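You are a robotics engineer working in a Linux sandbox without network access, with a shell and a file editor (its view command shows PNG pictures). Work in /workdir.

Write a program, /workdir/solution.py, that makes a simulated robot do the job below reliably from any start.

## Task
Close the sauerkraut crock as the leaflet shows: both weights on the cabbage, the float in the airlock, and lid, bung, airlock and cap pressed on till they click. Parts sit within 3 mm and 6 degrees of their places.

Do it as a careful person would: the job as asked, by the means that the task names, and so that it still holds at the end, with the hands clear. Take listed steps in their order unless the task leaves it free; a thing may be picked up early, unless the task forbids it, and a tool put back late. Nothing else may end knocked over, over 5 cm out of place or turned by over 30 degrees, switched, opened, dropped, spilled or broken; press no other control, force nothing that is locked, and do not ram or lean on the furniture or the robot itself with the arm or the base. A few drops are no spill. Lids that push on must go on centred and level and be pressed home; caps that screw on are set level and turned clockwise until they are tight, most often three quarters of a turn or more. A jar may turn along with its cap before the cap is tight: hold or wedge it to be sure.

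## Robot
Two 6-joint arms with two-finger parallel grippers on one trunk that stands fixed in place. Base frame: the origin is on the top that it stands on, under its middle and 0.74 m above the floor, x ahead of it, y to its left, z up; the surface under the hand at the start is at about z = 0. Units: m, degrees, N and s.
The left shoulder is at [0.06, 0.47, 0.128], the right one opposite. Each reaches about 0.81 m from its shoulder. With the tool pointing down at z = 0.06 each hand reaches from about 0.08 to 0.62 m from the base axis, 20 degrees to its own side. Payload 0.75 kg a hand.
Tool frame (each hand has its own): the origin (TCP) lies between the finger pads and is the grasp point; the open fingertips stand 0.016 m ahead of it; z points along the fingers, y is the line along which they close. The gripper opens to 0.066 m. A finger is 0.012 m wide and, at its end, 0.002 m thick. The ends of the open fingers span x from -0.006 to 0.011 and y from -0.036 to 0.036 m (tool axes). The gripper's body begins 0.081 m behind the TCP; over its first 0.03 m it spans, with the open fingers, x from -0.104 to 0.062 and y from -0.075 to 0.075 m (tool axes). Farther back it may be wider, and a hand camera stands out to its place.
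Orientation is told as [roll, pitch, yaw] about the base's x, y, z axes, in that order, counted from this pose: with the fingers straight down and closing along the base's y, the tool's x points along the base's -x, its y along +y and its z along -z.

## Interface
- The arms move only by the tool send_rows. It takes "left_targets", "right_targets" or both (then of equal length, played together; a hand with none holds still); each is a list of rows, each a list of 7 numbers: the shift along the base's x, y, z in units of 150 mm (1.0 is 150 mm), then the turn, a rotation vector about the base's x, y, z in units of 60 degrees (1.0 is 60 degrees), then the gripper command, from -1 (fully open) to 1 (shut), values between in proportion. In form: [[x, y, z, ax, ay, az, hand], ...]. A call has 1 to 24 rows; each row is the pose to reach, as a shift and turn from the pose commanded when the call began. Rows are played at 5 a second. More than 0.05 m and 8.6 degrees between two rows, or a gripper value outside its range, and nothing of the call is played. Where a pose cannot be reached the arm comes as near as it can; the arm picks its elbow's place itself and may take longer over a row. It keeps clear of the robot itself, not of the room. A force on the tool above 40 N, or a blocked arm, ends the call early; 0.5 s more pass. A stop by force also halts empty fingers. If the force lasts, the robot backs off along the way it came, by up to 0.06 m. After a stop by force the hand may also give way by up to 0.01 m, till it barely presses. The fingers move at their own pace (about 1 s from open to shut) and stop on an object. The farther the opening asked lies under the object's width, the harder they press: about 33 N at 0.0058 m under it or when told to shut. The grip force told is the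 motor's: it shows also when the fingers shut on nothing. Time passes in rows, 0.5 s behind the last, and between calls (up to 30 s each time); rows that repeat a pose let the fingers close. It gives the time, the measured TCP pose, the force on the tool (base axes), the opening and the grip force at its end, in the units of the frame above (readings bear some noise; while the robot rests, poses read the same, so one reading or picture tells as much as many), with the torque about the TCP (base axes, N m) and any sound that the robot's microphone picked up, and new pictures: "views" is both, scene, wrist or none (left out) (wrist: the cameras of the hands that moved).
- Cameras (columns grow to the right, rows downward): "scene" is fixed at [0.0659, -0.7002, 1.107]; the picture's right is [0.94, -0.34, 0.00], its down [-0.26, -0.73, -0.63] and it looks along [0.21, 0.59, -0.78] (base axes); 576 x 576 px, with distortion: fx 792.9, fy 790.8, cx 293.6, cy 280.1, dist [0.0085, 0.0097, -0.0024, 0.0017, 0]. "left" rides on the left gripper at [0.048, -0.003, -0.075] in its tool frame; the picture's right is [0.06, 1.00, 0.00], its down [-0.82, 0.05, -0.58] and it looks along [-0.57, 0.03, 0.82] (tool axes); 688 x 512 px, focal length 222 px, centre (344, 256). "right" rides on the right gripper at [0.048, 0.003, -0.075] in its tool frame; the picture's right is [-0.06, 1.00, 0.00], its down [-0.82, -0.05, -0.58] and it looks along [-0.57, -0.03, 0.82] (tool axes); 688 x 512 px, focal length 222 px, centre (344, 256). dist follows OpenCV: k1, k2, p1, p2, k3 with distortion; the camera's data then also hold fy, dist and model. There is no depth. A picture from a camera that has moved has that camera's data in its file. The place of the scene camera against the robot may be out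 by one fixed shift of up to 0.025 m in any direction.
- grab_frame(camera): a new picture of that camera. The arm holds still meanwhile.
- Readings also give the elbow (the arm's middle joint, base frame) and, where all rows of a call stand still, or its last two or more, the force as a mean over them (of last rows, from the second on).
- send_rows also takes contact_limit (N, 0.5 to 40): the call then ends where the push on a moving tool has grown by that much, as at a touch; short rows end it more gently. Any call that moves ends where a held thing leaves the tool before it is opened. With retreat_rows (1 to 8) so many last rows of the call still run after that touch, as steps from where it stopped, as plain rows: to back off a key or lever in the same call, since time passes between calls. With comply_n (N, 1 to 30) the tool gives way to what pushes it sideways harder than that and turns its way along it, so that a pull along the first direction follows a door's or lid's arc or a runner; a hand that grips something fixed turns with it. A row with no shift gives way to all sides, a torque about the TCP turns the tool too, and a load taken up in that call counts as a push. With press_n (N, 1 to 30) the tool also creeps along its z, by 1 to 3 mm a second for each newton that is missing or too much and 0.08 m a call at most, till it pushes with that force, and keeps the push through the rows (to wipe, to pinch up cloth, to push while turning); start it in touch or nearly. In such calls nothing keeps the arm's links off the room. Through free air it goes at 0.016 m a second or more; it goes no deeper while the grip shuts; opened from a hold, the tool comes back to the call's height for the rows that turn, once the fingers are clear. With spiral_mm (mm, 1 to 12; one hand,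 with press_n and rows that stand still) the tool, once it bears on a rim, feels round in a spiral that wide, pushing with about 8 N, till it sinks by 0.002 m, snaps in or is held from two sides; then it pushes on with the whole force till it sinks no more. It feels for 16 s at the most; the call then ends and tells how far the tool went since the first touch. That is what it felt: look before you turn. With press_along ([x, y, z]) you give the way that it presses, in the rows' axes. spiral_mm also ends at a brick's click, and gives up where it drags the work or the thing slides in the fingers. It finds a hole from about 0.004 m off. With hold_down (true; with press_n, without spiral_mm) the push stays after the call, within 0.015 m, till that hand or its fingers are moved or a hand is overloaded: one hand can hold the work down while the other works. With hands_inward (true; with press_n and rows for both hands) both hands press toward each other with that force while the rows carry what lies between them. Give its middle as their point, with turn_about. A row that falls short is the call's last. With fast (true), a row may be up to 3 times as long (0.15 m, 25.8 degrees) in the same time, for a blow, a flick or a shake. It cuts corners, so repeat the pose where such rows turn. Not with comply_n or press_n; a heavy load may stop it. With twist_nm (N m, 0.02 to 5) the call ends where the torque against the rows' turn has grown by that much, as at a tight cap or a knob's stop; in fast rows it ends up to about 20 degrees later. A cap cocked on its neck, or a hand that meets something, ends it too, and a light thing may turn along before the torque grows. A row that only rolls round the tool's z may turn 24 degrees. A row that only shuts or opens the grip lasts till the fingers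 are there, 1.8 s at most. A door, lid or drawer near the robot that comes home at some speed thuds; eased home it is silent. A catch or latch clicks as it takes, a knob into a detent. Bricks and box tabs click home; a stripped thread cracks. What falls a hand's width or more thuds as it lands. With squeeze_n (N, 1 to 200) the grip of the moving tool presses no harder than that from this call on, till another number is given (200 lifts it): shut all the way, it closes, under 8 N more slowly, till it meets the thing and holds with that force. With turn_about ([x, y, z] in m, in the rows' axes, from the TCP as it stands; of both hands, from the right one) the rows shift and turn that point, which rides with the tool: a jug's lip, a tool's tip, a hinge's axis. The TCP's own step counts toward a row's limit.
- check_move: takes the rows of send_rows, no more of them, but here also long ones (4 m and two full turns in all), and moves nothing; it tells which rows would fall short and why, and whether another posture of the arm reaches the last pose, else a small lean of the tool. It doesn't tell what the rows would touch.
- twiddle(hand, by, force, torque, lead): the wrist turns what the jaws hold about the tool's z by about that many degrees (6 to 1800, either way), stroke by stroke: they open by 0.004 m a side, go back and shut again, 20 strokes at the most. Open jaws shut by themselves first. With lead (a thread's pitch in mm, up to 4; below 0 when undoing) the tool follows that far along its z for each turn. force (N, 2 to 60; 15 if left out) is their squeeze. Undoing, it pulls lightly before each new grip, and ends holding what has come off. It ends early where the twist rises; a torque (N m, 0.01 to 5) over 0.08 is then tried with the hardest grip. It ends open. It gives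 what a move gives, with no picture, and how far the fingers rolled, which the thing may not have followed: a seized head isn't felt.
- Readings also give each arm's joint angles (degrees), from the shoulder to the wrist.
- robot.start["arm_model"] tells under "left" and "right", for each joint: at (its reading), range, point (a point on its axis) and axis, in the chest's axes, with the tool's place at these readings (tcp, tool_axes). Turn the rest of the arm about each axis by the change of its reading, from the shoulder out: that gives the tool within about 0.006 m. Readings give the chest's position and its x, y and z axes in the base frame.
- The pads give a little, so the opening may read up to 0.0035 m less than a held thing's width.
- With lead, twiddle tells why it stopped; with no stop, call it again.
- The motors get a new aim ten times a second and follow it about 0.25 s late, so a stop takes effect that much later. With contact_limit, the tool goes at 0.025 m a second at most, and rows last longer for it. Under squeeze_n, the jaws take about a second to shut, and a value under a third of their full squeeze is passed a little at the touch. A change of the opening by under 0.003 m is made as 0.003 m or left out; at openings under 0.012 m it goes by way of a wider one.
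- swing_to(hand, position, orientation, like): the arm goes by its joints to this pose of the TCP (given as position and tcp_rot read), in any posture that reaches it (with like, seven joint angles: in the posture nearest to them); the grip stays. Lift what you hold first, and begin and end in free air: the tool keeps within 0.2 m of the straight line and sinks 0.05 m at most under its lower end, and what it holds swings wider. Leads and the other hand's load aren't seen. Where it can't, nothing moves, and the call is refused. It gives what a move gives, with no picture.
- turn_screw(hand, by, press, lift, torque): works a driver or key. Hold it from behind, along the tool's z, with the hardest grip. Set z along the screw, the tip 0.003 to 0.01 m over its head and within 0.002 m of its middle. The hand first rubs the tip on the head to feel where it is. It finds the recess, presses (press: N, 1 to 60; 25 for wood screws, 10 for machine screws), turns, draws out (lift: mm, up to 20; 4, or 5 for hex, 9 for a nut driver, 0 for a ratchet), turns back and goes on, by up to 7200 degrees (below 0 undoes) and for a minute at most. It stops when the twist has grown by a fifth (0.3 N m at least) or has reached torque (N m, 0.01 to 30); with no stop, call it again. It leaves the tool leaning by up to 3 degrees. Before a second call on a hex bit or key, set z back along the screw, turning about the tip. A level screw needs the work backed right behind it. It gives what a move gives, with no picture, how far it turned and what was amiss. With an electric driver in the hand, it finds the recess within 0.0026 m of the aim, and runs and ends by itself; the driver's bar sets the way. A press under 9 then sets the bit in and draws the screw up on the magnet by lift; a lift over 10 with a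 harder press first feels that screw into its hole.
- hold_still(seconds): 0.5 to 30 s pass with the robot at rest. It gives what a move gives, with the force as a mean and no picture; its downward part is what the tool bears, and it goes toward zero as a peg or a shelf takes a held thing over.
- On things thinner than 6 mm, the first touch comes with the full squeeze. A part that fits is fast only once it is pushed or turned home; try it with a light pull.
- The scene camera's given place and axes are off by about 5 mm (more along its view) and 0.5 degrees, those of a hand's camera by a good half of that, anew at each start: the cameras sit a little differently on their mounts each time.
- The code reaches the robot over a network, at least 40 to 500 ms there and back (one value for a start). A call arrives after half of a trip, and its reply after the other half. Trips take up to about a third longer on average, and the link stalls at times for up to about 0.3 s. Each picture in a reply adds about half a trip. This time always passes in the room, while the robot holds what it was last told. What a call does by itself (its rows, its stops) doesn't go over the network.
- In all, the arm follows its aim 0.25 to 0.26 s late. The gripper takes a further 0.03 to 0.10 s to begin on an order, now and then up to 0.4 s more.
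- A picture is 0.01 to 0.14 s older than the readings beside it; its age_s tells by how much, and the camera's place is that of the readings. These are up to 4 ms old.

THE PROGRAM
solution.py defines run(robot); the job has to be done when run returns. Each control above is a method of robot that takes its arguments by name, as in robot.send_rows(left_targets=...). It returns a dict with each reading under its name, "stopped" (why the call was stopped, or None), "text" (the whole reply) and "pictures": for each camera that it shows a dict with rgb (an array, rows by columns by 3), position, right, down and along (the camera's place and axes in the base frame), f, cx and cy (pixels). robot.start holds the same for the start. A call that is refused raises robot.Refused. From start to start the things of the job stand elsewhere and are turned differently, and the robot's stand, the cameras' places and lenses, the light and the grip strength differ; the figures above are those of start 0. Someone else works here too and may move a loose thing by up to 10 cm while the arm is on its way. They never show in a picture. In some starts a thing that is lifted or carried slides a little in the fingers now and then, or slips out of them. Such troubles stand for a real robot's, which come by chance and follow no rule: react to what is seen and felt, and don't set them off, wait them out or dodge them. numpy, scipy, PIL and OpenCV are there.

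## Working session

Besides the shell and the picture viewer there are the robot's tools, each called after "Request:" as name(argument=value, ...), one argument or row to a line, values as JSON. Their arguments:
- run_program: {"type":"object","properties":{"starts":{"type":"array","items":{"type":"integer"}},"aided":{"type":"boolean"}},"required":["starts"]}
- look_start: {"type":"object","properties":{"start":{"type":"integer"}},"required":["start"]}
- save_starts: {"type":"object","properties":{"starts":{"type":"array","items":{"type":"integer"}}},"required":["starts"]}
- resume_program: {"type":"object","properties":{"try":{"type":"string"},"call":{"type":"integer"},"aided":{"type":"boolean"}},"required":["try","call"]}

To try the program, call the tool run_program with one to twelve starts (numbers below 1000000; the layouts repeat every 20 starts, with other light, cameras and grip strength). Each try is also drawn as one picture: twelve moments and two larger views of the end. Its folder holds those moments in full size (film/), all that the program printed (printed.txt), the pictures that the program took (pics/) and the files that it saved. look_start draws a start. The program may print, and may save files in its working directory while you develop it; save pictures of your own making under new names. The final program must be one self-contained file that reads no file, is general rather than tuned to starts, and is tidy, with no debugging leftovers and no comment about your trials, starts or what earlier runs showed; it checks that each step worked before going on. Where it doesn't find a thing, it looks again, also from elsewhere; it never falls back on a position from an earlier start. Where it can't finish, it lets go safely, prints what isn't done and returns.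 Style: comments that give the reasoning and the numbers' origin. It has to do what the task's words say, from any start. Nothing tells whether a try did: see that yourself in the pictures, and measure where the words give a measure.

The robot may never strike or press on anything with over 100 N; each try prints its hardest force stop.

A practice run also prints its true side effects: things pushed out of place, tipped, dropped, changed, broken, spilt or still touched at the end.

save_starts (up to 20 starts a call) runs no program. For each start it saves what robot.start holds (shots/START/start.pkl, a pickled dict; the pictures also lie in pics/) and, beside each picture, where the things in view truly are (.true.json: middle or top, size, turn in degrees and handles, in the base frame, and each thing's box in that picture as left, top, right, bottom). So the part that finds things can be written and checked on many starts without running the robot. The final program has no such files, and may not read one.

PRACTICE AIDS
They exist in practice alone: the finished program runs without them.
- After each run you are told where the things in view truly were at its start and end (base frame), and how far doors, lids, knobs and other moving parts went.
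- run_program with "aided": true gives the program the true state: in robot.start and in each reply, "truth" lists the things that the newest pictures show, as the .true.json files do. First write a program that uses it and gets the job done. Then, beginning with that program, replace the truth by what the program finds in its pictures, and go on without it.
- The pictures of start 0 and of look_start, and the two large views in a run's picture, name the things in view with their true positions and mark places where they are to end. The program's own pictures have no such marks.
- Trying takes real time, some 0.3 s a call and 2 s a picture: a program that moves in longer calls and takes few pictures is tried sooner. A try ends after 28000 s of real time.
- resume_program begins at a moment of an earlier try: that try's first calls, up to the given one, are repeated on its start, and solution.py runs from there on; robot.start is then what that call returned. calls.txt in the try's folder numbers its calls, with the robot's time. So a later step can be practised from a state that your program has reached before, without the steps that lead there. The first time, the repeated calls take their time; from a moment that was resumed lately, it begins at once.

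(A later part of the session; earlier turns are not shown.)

View /workdir/tmp/m.png

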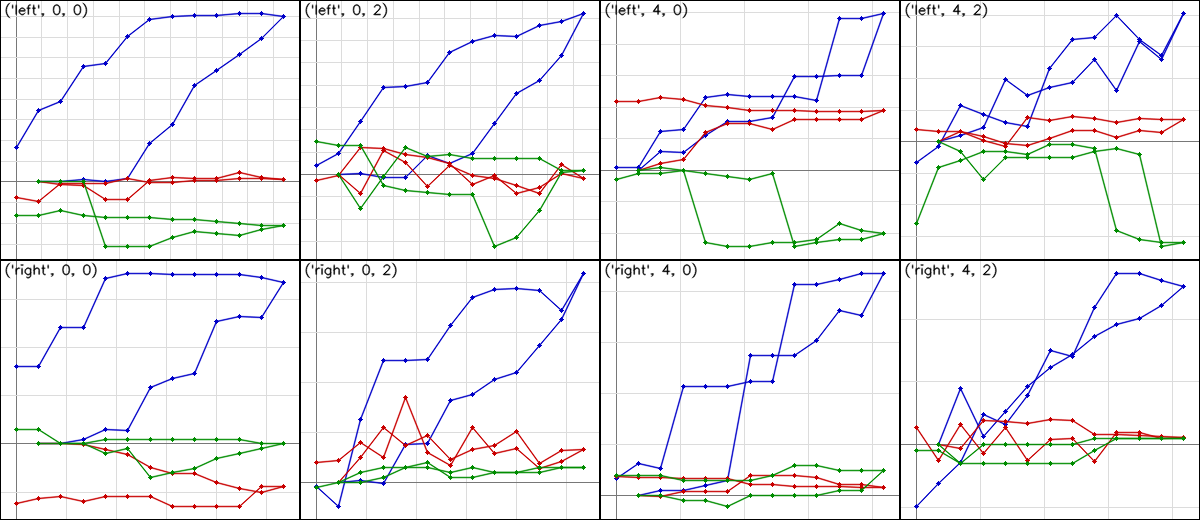

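```bash
cd /workdir/dev; wc -l src/*.py *.py; cat src/10_geometry.py src/20_shapes.py
```

```text
   196 src/10_geometry.py
   139 src/20_shapes.py
   246 src/30_vision.py
   241 src/40_world.py
   106 src/50_arm.py
   129 src/60_plan.py
   164 src/70_job.py
    14 c1.py
    44 c2.py
    37 c3.py
    30 e1.py
    46 e2.py
   152 eng.py
    39 f1.py
    38 f2.py
    16 h1.py
    46 k1.py
    30 k2.py
    31 k3.py
    26 k4.py
    16 k5.py
    15 k6.py
    33 kin.py
    23 kin0.py
    19 mont.py
    20 ov.py
     7 p1.py
    13 plot.py
    12 replay.py
    17 rp2.py
    12 s1.py
    13 s2.py
  1221 sol.py
    14 t1.py
    14 t2.py
    22 t3.py
    15 tl.py
    39 w_e3.py
    20 w_e4.py
    62 w_log.py
    49 xlib.py
    53 xlib2.py
    22 z1.py
    35 z2.py
  3536 total
import copy
import itertools
from collections import namedtuple

import cv2
import numpy as np
from scipy import ndimage
from scipy.spatial.transform import Rotation

# ---------------------------------------------------------------------------
# Poses: 4x4 matrices, in metres and radians.  Most helpers take whole arrays.
# ---------------------------------------------------------------------------
MM = 0.001
DEG = np.pi / 180
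X, Y, Z = np.eye(3)
inv = np.linalg.inv
norm = np.linalg.norm


def shift(offset):
    offset = np.asarray(offset, float)
    pose = np.broadcast_to(np.eye(4), offset.shape[:-1] + (4, 4)).copy()
    pose[..., :3, 3] = offset
    return pose


def turn(axis, angle):
    """Rotation about the x, y or z axis (0, 1, 2)."""
    angle = np.asarray(angle, float)
    pose = shift(np.zeros(angle.shape + (3,)))
    i, j = (axis + 1) % 3, (axis + 2) % 3
    pose[..., i, i] = pose[..., j, j] = np.cos(angle)
    pose[..., j, i] = np.sin(angle)
    pose[..., i, j] = -np.sin(angle)
    return pose


def from_twist(twist):
    """Pose from six numbers: a shift and a rotation vector."""
    pose = shift(twist[..., :3])
    pose[..., :3, :3] = Rotation.from_rotvec(twist[..., 3:]).as_matrix()
    return pose


def to_twist(pose):
    return np.concatenate([pose[..., :3, 3], Rotation.from_matrix(pose[..., :3, :3]).as_rotvec()], -1)


def between(start, end):
    """Shift and turn from one pose to another, both along the base's axes."""
    step = shift(end[..., :3, 3] - start[..., :3, 3])
    step[..., :3, :3] = end[..., :3, :3] @ np.swapaxes(start[..., :3, :3], -1, -2)
    return to_twist(step)


def nudged(pose, twist):
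    """The pose shifted and turned about its own origin, along the base's axes."""
    result = shift(pose[..., :3, 3] + twist[..., :3])
    result[..., :3, :3] = Rotation.from_rotvec(twist[..., 3:]).as_matrix() @ pose[..., :3, :3]
    return result


def carry(pose, points):
    return np.asarray(points) @ np.swapaxes(pose[..., :3, :3], -1, -2) + (
        pose[..., None, :3, 3] if pose.ndim > 2 else pose[:3, 3])


def raised(pose, height):
    return shift(Z * height) @ pose


def axes_pose(axes, position):
    """Pose from rounded axes (columns), made square again."""
    u, _, vt = np.linalg.svd(axes)
    pose = shift(position)
    pose[:3, :3] = u @ vt
    return pose


def lean_of(pose):
    """Angle between a pose's z axis and the vertical."""
    return np.arccos(np.clip(pose[..., 2, 2], -1, 1))


def wrapped(angle):
    return (angle + np.pi) % (2 * np.pi) - np.pi


# ---------------------------------------------------------------------------
# The arms.  Link lengths are those of robot.start["arm_model"] turned back to
# zero readings, where the arm points straight up.  Here q holds the six moving
# joints, with signs chosen so that both arms obey the same formulas.
# ---------------------------------------------------------------------------
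SIDES = ("left", "right")
SHOULDER = {"left": np.array([0.06, 0.47, 0.128]), "right": np.array([0.06, -0.47, 0.128])}
UPPER_ARM = np.array([0.0595, 0.0, 0.3])
FOREARM = 0.3
HAND_LENGTH = 0.1998
FULL_REACH = norm(UPPER_ARM) + FOREARM
# The joint ranges less a few degrees for sag and zero errors; the wrist's pitch
# also stays off 0, where the two roll joints line up.
Q_LOW = np.array([-168, -60, 5, -168, 14, -168]) * DEG
Q_HIGH = np.array([168, 68, 170, 168, 122, 168]) * DEG
TOOL_DOWN = turn(1, np.pi)
# The hand cameras in the tool frame, as the interface gives them (right, down, along).
CAMERA_MOUNT = {
    "left": axes_pose([[0.0601, -0.8166, -0.574], [0.9982, 0.0492, 0.0345], [0, -0.575, 0.8181]],
                      [0.0476, -0.0029, -0.0751]),
    "right": axes_pose([[-0.0601, -0.8166, -0.574], [0.9982, -0.0492, -0.0345], [0, -0.575, 0.8181]],
                       [0.0476, 0.0029, -0.0751])}


def links(side, q):
    """The frame after each of the six joints."""
    q = np.moveaxis(np.asarray(q), -1, 0)
    frames = [shift(SHOULDER[side]) @ turn(2, q[0])]
    frames.append(frames[-1] @ turn(1, q[1]))
    frames.append(frames[-1] @ shift(UPPER_ARM) @ turn(1, q[2]))
    frames.append(frames[-1] @ shift(Z * FOREARM) @ turn(2, q[3]))
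    frames.append(frames[-1] @ turn(1, q[4]))
    frames.append(frames[-1] @ turn(2, q[5]))
    return frames


def forward(side, q):
    return links(side, q)[-1] @ shift(Z * HAND_LENGTH)


def jacobian(side, q, point):
    """Shift of a point on the hand, and the hand's turn, for each joint (..., 6, 6)."""
    columns = []
    for frame, k in zip(links(side, q), (2, 1, 1, 2, 1, 2)):
        axis = frame[..., :3, k]
        columns.append(np.concatenate([np.cross(axis, point - frame[..., :3, 3]), axis], -1))
    return np.stack(columns, -1)


def inverse(side, tool):
    """Elbow-up joint angles for tool poses, and how far the wrist is from the shoulder."""
    wrist = tool[..., :3, 3] - HAND_LENGTH * tool[..., :3, 2] - SHOULDER[side]
    span = norm(wrist, axis=-1)
    upper, bend = norm(UPPER_ARM), np.arctan2(UPPER_ARM[0], UPPER_ARM[2])
    at_shoulder = np.arccos(np.clip((upper**2 + span**2 - FOREARM**2) / (2 * upper * span), -1, 1))
    at_elbow = np.arccos(np.clip((upper**2 + FOREARM**2 - span**2) / (2 * upper * FOREARM), -1, 1))
    waist = np.arctan2(wrist[..., 1], wrist[..., 0])
    shoulder = np.arccos(wrist[..., 2] / span) - at_shoulder - bend
    elbow = np.pi - at_elbow + bend
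    rest = turn(1, -shoulder - elbow) @ turn(2, -waist) @ tool
    return np.stack([waist, shoulder, elbow, np.arctan2(rest[..., 1, 2], rest[..., 0, 2]), lean_of(rest),
                     np.arctan2(rest[..., 2, 1], -rest[..., 2, 0])], -1), span


def aimed(position, heading, lean):
    """Tool pose with level jaws; it leans towards the heading, with the camera on the low side."""
    return shift(position) @ turn(2, heading) @ turn(1, -np.asarray(lean)) @ TOOL_DOWN


# The fingers, measured in the hand cameras' pictures.  Their ends are 11 mm wide
# and toe in, so they bear on a thing just behind the tips, a little off the TCP.
FINGER_TIP = 0.0162
FINGER_MIDDLE = np.array([0.0037, -0.001, 0.0])
OPEN_GAP = 0.066


def on_fingers(points, gap):
    """Points given as (x, outwards from the pad, z, ...), placed on both fingers."""
    both = []
    for sign in (-1, 1):
        placed = np.array(points, float)
        placed[:, 1] = sign * (placed[:, 1] + gap / 2) + FINGER_MIDDLE[1]
        both.append(placed)
    return both


def hand_balls(gap):
    """Balls (x, y, z, radius) that fill the hand, in the tool frame; the first four are the tips."""
    tips = on_fingers([(0.0005, 0.002, 0.0137, 0.0025), (0.007, 0.002, 0.0137, 0.0025)], gap)
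    fingers = on_fingers([(-0.002, 0.005, 0.002, 0.005), (0.008, 0.005, 0.002, 0.005),
                          (-0.005, 0.009, -0.014, 0.008), (0.009, 0.009, -0.014, 0.008),
                          (-0.01, 0.014, -0.035, 0.011), (0.013, 0.014, -0.035, 0.011),
                          (-0.016, 0.017, -0.06, 0.015), (0.018, 0.017, -0.06, 0.015)], gap)
    rail = [(x, y, -0.097, 0.021) for x in (-0.015, 0.015) for y in (-0.06, -0.03, 0, 0.03, 0.06)]
    cameras = [(0.053, 0, -0.089, 0.014), (-0.052, 0, -0.13, 0.018)]
    cameras += [(-0.084, y, -0.122, 0.025) for y in (-0.008, 0.008)]
    wrist = [(0, 0, -0.135, 0.032), (0, 0, -0.17, 0.036), (0, 0, -0.205, 0.042)]
    return np.vstack(tips + fingers + [rail, cameras, wrist])


def arm_balls(side, q, gap):
    """Centres and radii of the balls that fill the hand, the forearm and the elbow."""
    frames = links(side, q)
    hand = hand_balls(gap)
    forearm = np.outer(np.linspace(0, 0.25, 6), Z)
    centres = [carry(frames[-1] @ shift(Z * HAND_LENGTH), hand[:, :3]), carry(frames[2], forearm),
               carry(frames[1], [[0, 0, 0.29], [0, 0, 0.2]])]
    return np.concatenate(centres, -2), np.r_[hand[:, 3], 0.055, 0.04, 0.03, 0.03, 0.035, 0.04, 0.05, 0.035]


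# ---------------------------------------------------------------------------
# The parts.  All sizes are in mm, measured by fitting these models to
# hand-camera pictures.  A part's frame has z up as it sits on the crock, with
# the origin under its axis.
# ---------------------------------------------------------------------------
def arc(radius, height, start=0.0, end=2 * np.pi):
    """Points along a level circle, and the step from each to the next."""
    count = int((end - start) / (2 * np.pi) * (24 + 900 * radius))
    step = (end - start) / count
    angle = start + (np.arange(count) + 0.5) * step
    points = np.c_[radius * np.cos(angle), radius * np.sin(angle), np.full(count, height)]
    return points, np.cross(Z, points) * step


def segment(start, end):
    """Points about 3 mm apart along a line, and the step from each to the next."""
    start, end = np.asarray(start, float), np.asarray(end, float)
    count = 2 + int(norm(end - start) / (3 * MM))
    step = (end - start) / count
    return start + (np.arange(count)[:, None] + 0.5) * step, np.tile(step, (count, 1))


def joined(curves):
    return tuple(np.vstack(each) for each in zip(*curves))


def box_distance(*beyond):
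    """Signed distance to a box, from how far a point lies beyond it along each axis."""
    outside = np.sqrt(sum(np.maximum(each, 0) ** 2 for each in beyond))
    return outside + np.minimum(np.maximum.reduce(beyond), 0)


class Turned:
    """A round part, made of tubes (inner radius, outer radius, bottom, top).

    rings are its circular edges (radius, height), barrels the walls whose
    outline shows (radius, bottom, top)."""
    round = True

    def __init__(self, name, colour, tubes, rings, barrels):
        self.name, self.colour = name, colour
        self.tubes = np.array(tubes, float) * MM
        self.rings = [arc(radius * MM, height * MM) for radius, height in rings]
        self.barrels = np.array(barrels, float) * MM
        self.pieces = [np.vstack([arc(outer, low)[0], arc(outer, high)[0]]) for _, outer, low, high in self.tubes]
        self.radius, self.height = self.tubes[:, 1].max(), self.tubes[:, 3].max()
        self.middle = Z * self.height / 2

    def edges(self, eye):
        curves = list(self.rings)
        for radius, low, high in self.barrels:
            spread = np.arccos(min(1.0, radius / max(norm(eye[:2]), MM)))
            for angle in np.arctan2(eye[1], eye[0]) + np.array([-spread, spread]):
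                foot = radius * np.array([np.cos(angle), np.sin(angle), 0])
                curves.append(segment(foot + Z * low, foot + Z * high))
        return joined(curves)

    def distance(self, points):
        r, z = np.hypot(points[..., 0], points[..., 1]), points[..., 2]
        return np.minimum.reduce([
            box_distance(np.maximum(r - outer, inner - r) if inner else r - outer, np.maximum(z - high, low - z))
            for inner, outer, low, high in self.tubes])


class HalfDisc:
    """A weight: half a disc on the +y side of its frame, with a bar along x to hold it by."""
    name, colour, round = "weight", "clay", False
    radius, flat, thickness, height = 61.4 * MM, 1.7 * MM, 15 * MM, 30.6 * MM
    bar_length, bar_width, bar_y = 46 * MM, 12 * MM, 26.3 * MM
    middle = np.array([0, bar_y, thickness / 2])

    def __init__(self):
        cut = np.arcsin(self.flat / self.radius)
        ends = np.array([[-1, 0, 0], [1, 0, 0]]) * self.radius + Y * self.flat
        disc = []
        for height in (0, self.thickness):
            disc += [arc(self.radius, height, cut, np.pi - cut), segment(*(ends + Z * height))]
        corners = np.array([[-1, -1, 0], [1, -1, 0], [1, 1, 0], [-1, 1, 0]]) / 2
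        corners = corners * [self.bar_length, self.bar_width, 0] + [0, self.bar_y, self.height]
        bar = [segment(corners[i - 1], corners[i]) for i in range(4)]
        self.curves = joined(disc + bar)
        self.pieces = [joined(disc)[0], np.vstack([corners, corners - Z * (self.height - self.thickness)])]

    def edges(self, eye):
        return self.curves

    def distance(self, points):
        x, y, z = np.moveaxis(points, -1, 0)
        disc = box_distance(np.hypot(x, y) - self.radius, self.flat - y, np.maximum(z - self.thickness, -z))
        bar = box_distance(abs(x) - self.bar_length / 2, abs(y - self.bar_y) - self.bar_width / 2,
                           np.maximum(z - self.height, -z))
        return np.minimum(disc, bar)


class Fingers:
    """The straight edges of the open fingers, in the tool frame."""
    LINES = [(-0.0027, 0.0003, 0.012), (-0.02, 0.0051, -0.035),
             (0.0098, 0.0022, 0.012), (0.0153, 0.0143, -0.015),
             (-0.001, 0.0, FINGER_TIP), (0.0085, 0.0, FINGER_TIP)]

    def __init__(self, gap):
        self.curves = joined([segment(*ends) for finger in on_fingers(self.LINES, gap)
                              for ends in finger.reshape(-1, 2, 3)])

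    def edges(self, eye):
        return self.curves


RIM, CABBAGE = 135 * MM, 98 * MM
CROCK = Turned("crock", "green", tubes=[(64, 78, 124.6, 135), (64, 74, 8, 130), (0, 74, 8, 98), (0, 71, 0, 20)],
               rings=[(78, 135.1), (63.9, 135.1), (78, 124.6), (64, 98), (74.1, 112.8), (74.1, 108.2), (74.1, 8)],
               barrels=[(74.1, 25, 100)])
WEIGHT = HalfDisc()
LID = Turned("lid", "wood", tubes=[(14, 78, 8, 20), (14, 23, 10, 36), (14, 63, 0, 18)],
             rings=[(78, 20.1), (78, 8), (23, 36), (14, 36.1), (23, 20.1)], barrels=[(23, 22, 35)])
BUNG = Turned("bung", "black", tubes=[(6, 18, 14, 26), (6, 12.5, 0, 24)],
              rings=[(17.5, 25.8), (17.9, 14.2), (6, 26), (12.2, 0.3)], barrels=[(17.9, 15, 25)])
CUP = Turned("airlock", "pale", tubes=[(15.7, 18.5, 22, 77), (0, 18.5, 22, 25), (0, 5, 0, 24)],
             rings=[(18.5, 77), (18.5, 22.1)], barrels=[(18.5, 24, 75), (4.9, 4, 20)])
FLOAT = Turned("float", "amber", tubes=[(0, 11.4, 0, 36)],
               rings=[(11.3, 35.2), (11.3, 0.3)], barrels=[(11.4, 2, 34)])
CAP = Turned("cap", "red", tubes=[(0, 21.8, 0, 16)],
             rings=[(21.7, 15.2), (21.8, 0.4)], barrels=[(21.8, 2, 14)])
LOOSE = (WEIGHT, LID, BUNG, CUP, FLOAT, CAP)


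def resting(shape, tipped):
    """The part on the table, its middle over the origin, tipped about y by this angle."""
    pose = turn(1, tipped) @ shift(-shape.middle)
    return raised(pose, -carry(pose, np.vstack(shape.pieces))[:, 2].min())


# How each part can lie.  The first way is the usual one; the others follow a fall.
UPRIGHT, LYING, UPSIDE_DOWN = 0.0, np.pi / 2, np.pi
RESTS = {shape: [resting(shape, angle) for angle in angles] for shape, angles in {
    CROCK: [UPRIGHT], WEIGHT: [UPRIGHT], LID: [UPRIGHT], BUNG: [UPRIGHT, UPSIDE_DOWN, LYING],
    CUP: [LYING, UPSIDE_DOWN], FLOAT: [UPRIGHT, LYING], CAP: [UPRIGHT]}.items()}
```

```bash
cd /workdir/dev; cat src/30_vision.py
```

```text
# ---------------------------------------------------------------------------
# Seeing.  Colour proposes a part; its model's edges, fitted to the picture,
# tell whether it is one and where it is, to a fraction of a pixel.
# ---------------------------------------------------------------------------
# Colours as ranges of log(R/G), log(G/B) and log brightness, each less the
# table's, which takes out the camera's colour cast and exposure.
COLOURS = {"table": ((-0.04, 0.045), (-0.055, 0.06), (-0.75, 0.45)),
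           "green": ((-0.25, -0.055), (0.0, 0.5), (-0.7, 1)),
           "wood": ((0.055, 0.17), (0.07, 0.45), (-0.6, 1)),
           "clay": ((0.17, 0.46), (-0.05, 0.42), (-1.6, 0.3)),
           "amber": ((0.05, 0.5), (0.5, 4), (-1.5, 1)),
           "red": ((0.42, 3), (-0.5, 0.45), (-2, 0.5)),
           "black": ((-0.3, 0.1), (-0.5, 0.1), (-4, -0.62)),
           "pale": ((-0.4, -0.04), (-0.6, -0.07), (-0.45, 1.5))}
# The outline of a finger and its carriage, as (x, outwards from the pad, z).
FINGER_HULL = [(-0.002, 0, 0.0165), (0.0098, 0, 0.0165), (0.0155, 0.0145, -0.015), (-0.029, 0.007, -0.06),
               (0.031, 0.006, -0.057), (0.031, 0.027, -0.055), (-0.025, 0.007, -0.082), (-0.025, 0.03, -0.082),
               (0.02, 0.007, -0.074), (0.02, 0.03, -0.074)]

# pose is the best guess; unbiased is what the picture alone says, as sure as its
# information matrix; support is the share of the edge points in sight (seen) that fit.
Fit = namedtuple("Fit", "pose unbiased information support seen")


class View:
    """One picture of a hand camera.  pose is the camera's, by the latest calibration."""

    def __init__(self, side, picture, gap):
        self.side, self.gap = side, gap
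        self.rgb = np.asarray(picture["rgb"])
        self.focal = picture["f"]
        self.centre = np.array([picture["cx"], picture["cy"]]) - 0.5
        self.size = np.array(self.rgb.shape[1::-1])
        self.pose = axes_pose(np.array([picture[key] for key in ("right", "down", "along")]).T, picture["position"])
        self.read_tool = self.pose @ inv(CAMERA_MOUNT[side])
        self.q = inverse(side, self.read_tool)[0]
        self.tool = self.read_tool
        self.image = self.rgb.astype(np.float32)
        self.tint = np.zeros(3, np.float32)
        logs = np.log(cv2.GaussianBlur(self.image, (0, 0), 1.0) + 4)
        self.shades = np.dstack([logs[..., 0] - logs[..., 1], logs[..., 1] - logs[..., 2], logs.mean(2)])
        self.masked = np.zeros(self.rgb.shape[:2], bool)
        self.carried = []  # (shape, pose) of what the hands hold

    def mask_robot(self, centres, radii):
        """Leave out this hand's fingers, and the balls that fill the other arm."""
        mask = self.silhouette(on_fingers(FINGER_HULL, self.gap), self.tool).astype(np.uint8)
        mask[-50:] = 1  # the rail that the fingers run on
        for pixel, depth, radius in zip(*self.project(centres), radii):
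            if depth > 1.5 * radius and norm(pixel - self.centre) < 600:
                cv2.circle(mask, pixel.astype(int), int(1.3 * self.focal * radius / depth), 1, -1)
        self.masked = cv2.dilate(mask, np.ones((7, 7))) > 0

    def project(self, points, pose=np.eye(4)):
        """Pixels and depths of points given in the frame at this pose."""
        local = carry(inv(self.pose) @ pose, points)
        return local[..., :2] / np.maximum(local[..., 2:], 2 * MM) * self.focal + self.centre, local[..., 2]

    def rays(self, pixels):
        flat = (np.asarray(pixels, float) - self.centre) / self.focal
        return np.concatenate([flat, np.ones(flat.shape[:-1] + (1,))], -1) @ self.pose[:3, :3].T

    def on_level(self, pixels, height):
        """Where the rays through these pixels meet a level plane (far off, if they don't)."""
        rays = self.rays(pixels)
        return self.pose[:3, 3] + rays * ((height - self.pose[2, 3]) / np.minimum(rays[..., 2:], -0.02))

    def sample(self, layer, pixels, outside):
        """Values of a picture-sized array at these pixels."""
        index = np.rint(pixels).astype(int)
        inside = ((index >= 3) & (index < self.size - 3)).all(-1)
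        index = np.clip(index, 0, self.size - 1)
        return np.where(inside, layer[index[..., 1], index[..., 0]], outside)

    def coloured(self, colour):
        low, high = np.array(COLOURS[colour]).T + self.tint
        return (cv2.inRange(self.shades, low, high) > 0) & ~self.masked

    def silhouette(self, pieces, pose):
        mask = np.zeros(self.rgb.shape[:2], np.uint8)
        for piece in pieces:
            pixels, depth = self.project(piece, pose)
            if (depth > 0).sum() > 2:
                corners = np.rint(np.clip(pixels[depth > 0], -4000, 4000) * 8).astype(np.int32)
                cv2.fillConvexPoly(mask, cv2.convexHull(corners), 1, shift=3)
        return mask > 0

    def hidden(self, points, things):
        """Which of these points lie behind one of the things, given as (shape, pose)."""
        rays = self.pose[:3, 3] - points
        length = norm(rays, axis=1, keepdims=True)
        steps = np.r_[np.arange(0.7, 10, 1.0), np.arange(10, 330, 3.0)] * MM
        samples = points[:, None] + (rays / length)[:, None] * np.minimum(steps, length)[..., None]
        hidden = np.zeros(len(points), bool)
        for shape, pose in things:
            local = carry(inv(pose), samples)
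            near = (abs(local - shape.middle) < max(shape.radius, shape.height / 2) + 2 * MM).all(-1)
            hidden[np.nonzero(near)[0][shape.distance(local[near]) < -0.35 * MM]] = True
        return hidden

    def visible_edges(self, shape, pose, others):
        """Model points in sight, their pixels and their steps along the edge in pixels."""
        points, steps = shape.edges(carry(inv(pose), self.pose[:3, 3]))
        pixels, depth = self.project(points, pose)
        keep = (depth > 0.02) & ~self.sample(self.masked, pixels, True)
        if others is not None:
            keep[keep] = ~self.hidden(carry(pose, points[keep]), [(shape, pose), *others])
        along = self.project(points + steps * 0.01, pose)[0] - pixels
        return points[keep], pixels[keep], along[keep] * 100

    def profiles(self, pixels, tangents, reach):
        """Offsets across each edge, half a pixel apart, and the colour contrast at each."""
        normals = tangents[:, ::-1] * [-1, 1]
        offsets = np.arange(-reach - 3, reach + 3.1, 0.5)
        total = 0
        for along in (-1, 0, 1):
            at = (pixels + along * tangents)[:, None] + offsets[:, None] * normals[:, None]
            total = total + cv2.remap(self.image, at.astype(np.float32), None, cv2.INTER_LINEAR,
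                                      borderMode=cv2.BORDER_REPLICATE)
        return offsets, norm(ndimage.gaussian_filter1d(total / 3, 1.2, axis=1, order=1), axis=2) * 2

    def nearest_edges(self, pixels, tangents, reach):
        """Offset to the best edge across each model point, and whether it stands out of the grain."""
        offsets, contrast = self.profiles(pixels, tangents, reach)
        middle = contrast[:, 1:-1]
        peak = (middle >= contrast[:, 2:]) & (middle > contrast[:, :-2]) & (abs(offsets[1:-1]) <= reach)
        merit = np.minimum(middle, 25) * peak * np.exp(-0.5 * (offsets[1:-1] / (0.6 * reach)) ** 2)
        best, rows = merit.argmax(1) + 1, np.arange(len(pixels))
        before, top, after = (contrast[rows, best + k] for k in (-1, 0, 1))
        vertex = 0.25 * (before - after) / np.minimum(before - 2 * top + after, -1e-6)
        return offsets[best] + np.clip(vertex, -0.5, 0.5), (top > 5) & peak[rows, best - 1]

    def best_slide(self, pixels, tangents, reach):
        """The shift of the whole model that lays it on the most contrast, as offsets across its edges."""
        offsets, contrast = self.profiles(pixels, tangents, reach)
        contrast = ndimage.gaussian_filter1d(np.minimum(contrast, 15), 1.5, axis=1)
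        grid = np.arange(-reach, reach + 0.1, 1.0)
        slides = np.stack(np.meshgrid(grid, grid), -1).reshape(-1, 2)
        slides = slides[norm(slides, axis=1) <= reach]
        across = slides @ (tangents[:, ::-1] * [-1, 1]).T
        merit = contrast[np.arange(len(pixels)), np.rint((across - offsets[0]) * 2).astype(int)].mean(1)
        return across[(merit * (1 - 0.15 * (norm(slides, axis=1) / reach) ** 2)).argmax()]


def belief(pose, frame, shifts, turns):
    """Information matrix, in the part's frame, for these spreads along the axes of another frame."""
    local = inv(frame) @ pose
    change = np.kron(np.eye(2), local[:3, :3])
    change[:3, 3:] = np.cross(local[:3, 3], local[:3, :3].T).T
    return change.T @ np.diag(1 / np.r_[np.ones(3) * shifts, np.ones(3) * turns] ** 2) @ change


VAGUE = belief(np.eye(4), np.eye(4), 0.02, 10 * DEG)


def fit(view, shape, guess, prior, others=(), slide=0):
    """The pose near the guess at which the shape's edges lie on the picture's; None if out of sight.

    slide is how many pixels the guess may be off.  others are the things that may hide the shape."""
    pose = guess
    for reach in ([slide] if slide else []) + [5, 3.5, 2.5, 2]:
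        points, pixels, steps = view.visible_edges(shape, pose, others)
        if len(points) < 12:
            return None
        spacing = norm(steps, axis=1) + 1e-9
        tangents = steps / spacing[:, None]
        if slide:
            offsets, found = view.best_slide(pixels, tangents, int(reach)), np.ones(len(points), bool)
            slide, reach = 0, 1000
        else:
            offsets, found = view.nearest_edges(pixels, tangents, reach)
        normals = tangents[:, ::-1] * [-1, 1]
        targets = pixels + offsets[:, None] * normals
        # An edge is placed to about 0.4 px; points under 3 px apart share that error.
        share = np.minimum(spacing / 3, 1)
        for _ in range(3):
            pixels, depth = view.project(points, pose)
            misses = ((pixels - targets) * normals).sum(1)
            pull = np.c_[normals * view.focal, -(normals * (pixels - view.centre)).sum(1)] / depth[:, None]
            pull = pull @ view.pose[:3, :3].T @ pose[:3, :3]
            rows = np.c_[pull, np.cross(points, pull)]
            weights = found * share / 0.4**2 / (1 + (misses / (reach / 4)) ** 2)
            information = rows.T @ (rows * weights[:, None])
            gradient = rows.T @ (weights * misses)
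            unbiased = pose @ from_twist(-np.linalg.solve(information + VAGUE, gradient))
            pose = pose @ from_twist(-np.linalg.solve(information + prior,
                                                      gradient + prior @ to_twist(inv(guess) @ pose)))
    return Fit(pose, unbiased, information, np.average(found & (abs(misses) < 1), weights=share), share.sum())


def painted(view, shape, pose):
    """Where a part's own colour should show.  For the crock that is the cabbage seen through its mouth."""
    if shape is CROCK:
        mouth, cabbage = (view.silhouette([arc(64 * MM, height)[0]], pose) for height in (RIM, CABBAGE))
        return mouth & cabbage & ~view.masked
    return view.silhouette(shape.pieces, pose) & ~view.masked


def overlap(first, second):
    return np.count_nonzero(first & second) / max(np.count_nonzero(first | second), 1)


def on_table(points):
    """Within the arms' reach and ahead of the robot."""
    return (points[..., 0] > -0.02) & (points[..., 0] < 0.85) & (abs(points[..., 1]) < 0.66)


def detect(view, shape, rests, others, slack):
    """The parts of this shape that the picture shows, as (merit, Fit), the best first.

    slack is how far the camera may be from its calibrated pose, as (shift, turn)."""
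    mask = view.coloured(shape.colour)
    if shape is CROCK:
        mask |= view.coloured(WEIGHT.colour)  # the weights may cover the cabbage
    mask = cv2.morphologyEx(mask.astype(np.uint8), cv2.MORPH_CLOSE, np.ones((3, 3)))
    count, labels, stats, centroids = cv2.connectedComponentsWithStats(mask)
    finds = []
    for label in np.flatnonzero(stats[1:, cv2.CC_STAT_AREA] > 50) + 1:
        blob = ndimage.binary_fill_holes(labels == label) if shape in (LID, CUP, BUNG) else labels == label
        tries = []
        for rest in rests:
            height = (RIM + CABBAGE) / 2 if shape is CROCK else carry(rest, shape.middle)[2]
            place = view.on_level(centroids[label], height) * [1, 1, 0]
            if not on_table(place) or norm(place - view.pose[:3, 3]) > 0.62:
                continue
            if not 0.3 < blob.sum() / max(painted(view, shape, shift(place) @ rest).sum(), 1) < 2:
                continue
            yaws = [0] if shape.round and abs(rest[2, 2]) > 0.99 else np.arange(0, 360, 12) * DEG
            poses = shift(place) @ turn(2, yaws) @ rest
            merits = np.array([overlap(blob, painted(view, shape, pose)) for pose in poses])
            # The best turn and its opposite: an outline hardly tells them apart.
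            tries += [poses[(merits.argmax() + k) % len(yaws)] for k in {0, len(yaws) // 2}
                      if merits.max() > 0.4]
        results = []
        for guess in tries:
            prior = belief(guess, shift(carry(guess, shape.middle)), (0.03, 0.03, slack[0]), (slack[1], slack[1], 0.3))
            result = fit(view, shape, guess, prior, others, slide=4 + 0.2 * np.sqrt(blob.sum()))
            if result and result.seen > 12:
                match = overlap(blob, painted(view, shape, result.pose))
                if match > 0.62 and result.support > 0.5:
                    results.append((match + result.support, result))
        if results:
            finds.append(max(results, key=lambda each: each[0]))
    return sorted(finds, key=lambda each: -each[0])
```

```bash
cd /workdir/dev; cat src/40_world.py
```

```text
# ---------------------------------------------------------------------------
# What is known of the room.  The readings are off by degrees, mostly through
# fixed zero errors of the joints, so these errors and the parts' places are
# solved for together, from all sightings at once.
# ---------------------------------------------------------------------------
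# Spreads of an arm's unknowns: six joint zeros, the camera's seat, the shoulder's place.
ARM_SPREAD = np.r_[np.array([0.6, 0.6, 0.6, 3, 3, 3]) * DEG, [1.5 * MM] * 3, [0.4 * DEG] * 3, [2 * MM] * 3]
UNKNOWNS = {"left": np.arange(15), "right": np.arange(15, 30)}
# What that model leaves unexplained in a sighting.
SIGHTING_FLOOR = np.diag(np.repeat([0.3 * MM, 0.1 * DEG], 3) ** 2)
# How far a part may be from where it was found or put: (shifts, turns) along the base's axes.
FOUND = ((0.03, 0.03, 0.3 * MM), (0.2 * DEG, 0.2 * DEG, 20 * DEG))
NUDGED = ((4 * MM, 4 * MM, 0.3 * MM), (0.2 * DEG, 0.2 * DEG, 5 * DEG))
STACKED = ((2 * MM, 2 * MM, 4 * MM), (3 * DEG, 3 * DEG, 4 * DEG))
# Share of a model's edge points that have to lie on edges of the picture.
GOOD_SUPPORT = 0.6
CELL = 0.01
TABLE = np.stack(np.meshgrid(np.arange(-0.1, 0.9, CELL), np.arange(-0.75, 0.75, CELL), [0.0], indexing="ij"), -1)[:, :, 0]


def convincing(result):
    return result is not None and result.seen > 12 and result.support > GOOD_SUPPORT


class Part:
    """A thing of the job, with the sightings of it since it last moved."""

    def __init__(self, shape, pose, spread):
        self.shape = shape
        self.restart(pose, spread)

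    def restart(self, pose, spread):
        self.pose = self.anchor = pose
        self.prior = belief(pose, shift(self.middle), *spread)
        self.sightings = []

    @property
    def middle(self):
        return carry(self.pose, self.shape.middle)


class World:
    def __init__(self):
        self.parts = []
        self.past = []  # earlier places of parts, whose sightings still calibrate the arms
        self.errors = np.zeros(30)
        self.covariance = np.diag(np.tile(ARM_SPREAD, 2) ** 2)
        self.seat = dict(CAMERA_MOUNT)  # each camera against its own fingers
        self.seat_support = dict.fromkeys(SIDES, 0.0)
        self.tints = {side: [] for side in SIDES}
        self.bare = np.zeros(TABLE.shape[:2], bool)
        self.watched = self.bare.copy()
        self.room = np.ones(self.bare.shape)

    def flange(self, side, q):
        errors = self.errors[UNKNOWNS[side]]
        return shift(errors[12:]) @ forward(side, q + errors[:6])

    def camera(self, side, q):
        return self.flange(side, q) @ from_twist(self.errors[UNKNOWNS[side]][6:12]) @ self.seat[side]

    def tool(self, side, q):
        """Where the fingers' frame truly is at these readings."""
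        return self.camera(side, q) @ inv(self.seat[side])

    def joints(self, side, tool):
        """The readings at which the fingers' frame is at these poses, and the arm's span there."""
        errors = self.errors[UNKNOWNS[side]]
        q, span = inverse(side, shift(-errors[12:]) @ tool @ inv(from_twist(errors[6:12])))
        return q - errors[:6], span

    def balls(self, side, q, gap):
        return arm_balls(side, q + self.errors[UNKNOWNS[side]][:6], gap)

    def levers(self, side, q, pose):
        """How each of the arm's unknowns moves what it sees at this pose, in that pose's axes."""
        point, flange = pose[..., :3, 3], self.flange(side, q)
        axes = flange[..., :3, :3]
        swung = np.cross(axes, (point - flange[..., :3, 3])[..., None], axis=-2)
        joints = jacobian(side, q + self.errors[UNKNOWNS[side]][:6], point)
        shifts = np.concatenate([joints[..., :3, :], axes, swung, np.eye(3) + 0 * axes], -1)
        turns = np.concatenate([joints[..., 3:, :], 0 * axes, axes, 0 * axes], -1)
        back = np.swapaxes(pose[..., :3, :3], -1, -2)
        return np.concatenate([back @ shifts, back @ turns], -2)

    def solve(self):
        """Least squares over all sightings, with less and less weight on those that disagree."""
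        parts = self.parts + self.past
        own = 30 + np.arange(6 * len(parts)).reshape(-1, 6)
        for tolerance in (1e5, 1e3, 100, 25, 25):
            normal = np.zeros((30 + own.size,) * 2)
            gradient = np.r_[self.errors / np.tile(ARM_SPREAD, 2) ** 2, np.zeros(own.size)]
            normal[:30, :30] = np.diag(np.tile(ARM_SPREAD, 2) ** -2)
            for part, index in zip(parts, own):
                normal[np.ix_(index, index)] = part.prior
                gradient[index] = part.prior @ to_twist(inv(part.anchor) @ part.pose)
            for side in SIDES:
                records = [(index, part.pose, *sighting[1:]) for part, index in zip(parts, own)
                           for sighting in part.sightings if sighting[0] == side]
                if not records:
                    continue
                index, pose, q, seen, weight = map(np.array, zip(*records))
                miss = to_twist(inv(pose) @ self.camera(side, q) @ seen)
                weight = weight / (1 + np.einsum("ni,nij,nj->n", miss, weight, miss) / tolerance)[:, None, None]
                rows = np.zeros((len(miss), 6, len(gradient)))
                rows[:, :, UNKNOWNS[side]] = self.levers(side, q, pose)
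                rows[np.arange(len(miss))[:, None], np.arange(6), index] = -1
                weighted = (weight @ rows).reshape(-1, len(gradient))
                normal += rows.reshape(weighted.shape).T @ weighted
                gradient += weighted.T @ miss.ravel()
            self.covariance = inv(normal)
            step = -self.covariance @ gradient
            self.errors += step[:30]
            for part, index in zip(parts, own):
                part.pose = part.pose @ from_twist(step[index])

    def doubt(self, side, q, part):
        """Covariance of where the part should appear to this camera, in the part's axes."""
        index = np.r_[UNKNOWNS[side], 30 + 6 * self.parts.index(part) + np.arange(6)]
        rows = np.c_[self.levers(side, q, part.pose), -np.eye(6)]
        return rows @ self.covariance[np.ix_(index, index)] @ rows.T

    def add(self, shape, pose):
        self.parts.append(Part(shape, pose, FOUND))
        self.solve()
        return self.parts[-1]

    def move(self, part, pose, spread):
        if len(part.sightings) > 1:
            self.past.append(copy.copy(part))
        part.restart(pose, spread)
        self.solve()

    def lift(self, part):
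        """The part is in a hand now."""
        self.past.append(copy.copy(part))
        self.parts.remove(part)
        self.solve()

    def record(self, view, part, result):
        weight = np.linalg.solve(np.eye(6) + result.information @ SIGHTING_FLOOR, result.information)
        part.sightings.append((view.side, view.q, inv(view.pose) @ result.unbiased, weight))

    def aim(self, view):
        view.pose, view.tool = self.camera(view.side, view.q), self.tool(view.side, view.q)
        if self.tints[view.side]:
            view.tint = np.median(self.tints[view.side], axis=0)

    def find_fingers(self, view):
        """Seat the camera against the open fingers; it may be off by up to 9 mm, most along its view."""
        self.aim(view)
        guesses = view.pose @ inv(CAMERA_MOUNT[view.side]) @ shift(
            np.array(list(itertools.product((-4, 0, 4), (-4, 0, 4), (-7, -2, 2, 7)))) * MM)
        results = [fit(view, Fingers(view.gap), guess, belief(guess, guess, 4 * MM, 0.3 * DEG), None, slide=8)
                   for guess in guesses]
        best = max(filter(None, results), key=lambda result: result.support, default=None)
        if best and best.support > max(0.8, self.seat_support[view.side]):
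            self.seat[view.side], self.seat_support[view.side] = inv(best.pose) @ view.pose, best.support
        self.aim(view)

    def learn_tint(self, view):
        """The table's colour: the commonest one in the space that the arms work in."""
        pixels, depth = view.project(TABLE[20:65, 25:125].reshape(-1, 3))
        pixels = pixels[(depth > 0) & ~view.sample(view.masked, pixels, True)]
        shades = view.shades[tuple(np.rint(pixels).astype(int).T[::-1])]
        if len(shades) > 300:
            tint = np.median(shades, axis=0)
            for _ in range(4):
                tint = np.average(shades, 0, np.exp(-norm((shades - tint) / [0.03, 0.05, 0.4], axis=1) ** 2) + 1e-9)
            self.tints[view.side].append(tint)

    def things(self, view, but=None):
        """All that may hide a part in this view, as (shape, pose)."""
        return [(part.shape, part.pose) for part in self.parts if part is not but] + view.carried

    def track(self, view, part, spread=None):
        """Fit a part where it is believed to be, or within a further spread of that; None if it isn't there."""
        doubt = self.doubt(view.side, view.q, part) + 6 * SIGHTING_FLOOR
        if spread:
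            doubt += inv(belief(part.pose, shift(part.middle), *spread))
        slide = 2.5 * np.sqrt(np.linalg.eigvalsh(doubt[:3, :3])[-1]) * view.focal / norm(part.middle - view.pose[:3, 3])
        result = fit(view, part.shape, part.pose, inv(doubt), self.things(view, but=part), np.clip(slide, 3, 25))
        return result if convincing(result) else None

    def update(self, view, parts):
        """Record those of the parts that show where they are believed to be, and return their fits."""
        results = {part: self.track(view, part) for part in parts}
        for part, result in results.items():
            if result:
                self.record(view, part, result)
        self.solve()
        self.aim(view)
        return results

    def discover(self, views, shape, rests, but=None):
        """Places where these views show such a part, other than the known ones; the best attested first.

        Each is a list of (merit, view, Fit), again the best first."""
        finds = []
        for view in views:
            self.aim(view)
            tilt = np.sqrt(np.trace(self.covariance[np.ix_(*[UNKNOWNS[view.side][3:5]] * 2)]))
            slack = 2 * MM + 0.2 * tilt, 0.5 * DEG + tilt
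            finds += [(merit, view, result) for merit, result in detect(view, shape, rests, self.things(view, but), slack)]
        places = []
        for find in sorted(finds, key=lambda each: -each[0]):
            middle = carry(find[2].pose, shape.middle)
            if any(part is not but and part.shape.distance(carry(inv(part.pose), middle)) < 0.005
                   and part.shape in (shape, CROCK) and norm(part.middle - middle) < 0.04 for part in self.parts):
                continue
            for place in places:
                if norm(carry(place[0][2].pose, shape.middle) - middle) < 0.02 + 0.4 * shape.radius:
                    place.append(find)
                    break
            else:
                places.append([find])
        # A merit of 2 is a perfect match; look-alikes get about 1.3.
        return sorted(places, key=lambda place: -sum(max(merit - 1.3, 0.01) ** 2 for merit, _, _ in place))

    def map_table(self, view):
        """Note which cells show bare table.  room is the distance to the nearest that never did."""
        pixels, depth = view.project(TABLE)
        covered = view.masked.copy()
        for shape, pose in self.things(view):
            covered |= view.silhouette(shape.pieces, pose)
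        covered = cv2.dilate(covered.astype(np.uint8), np.ones((9, 9))) > 0
        # Closing the mask takes out the grain and the joints between the planks.
        table = cv2.morphologyEx(view.coloured("table").astype(np.uint8), cv2.MORPH_CLOSE, np.ones((5, 5)))
        table = cv2.morphologyEx(table, cv2.MORPH_OPEN, np.ones((9, 9))) > 0
        watched = (depth > 0.05) & ~view.sample(covered, pixels, True)
        self.watched |= watched
        self.bare |= watched & view.sample(table, pixels, False)
        taken = ndimage.binary_opening(self.watched & ~self.bare, np.ones((2, 2)))
        if taken.any():
            self.room = (ndimage.distance_transform_edt(~taken) - ndimage.distance_transform_edt(taken)) * CELL

    def room_at(self, points):
        index = np.moveaxis((points - TABLE[0, 0])[..., :2] / CELL, -1, 0)
        return ndimage.map_coordinates(self.room, index, order=1, mode="nearest")
```

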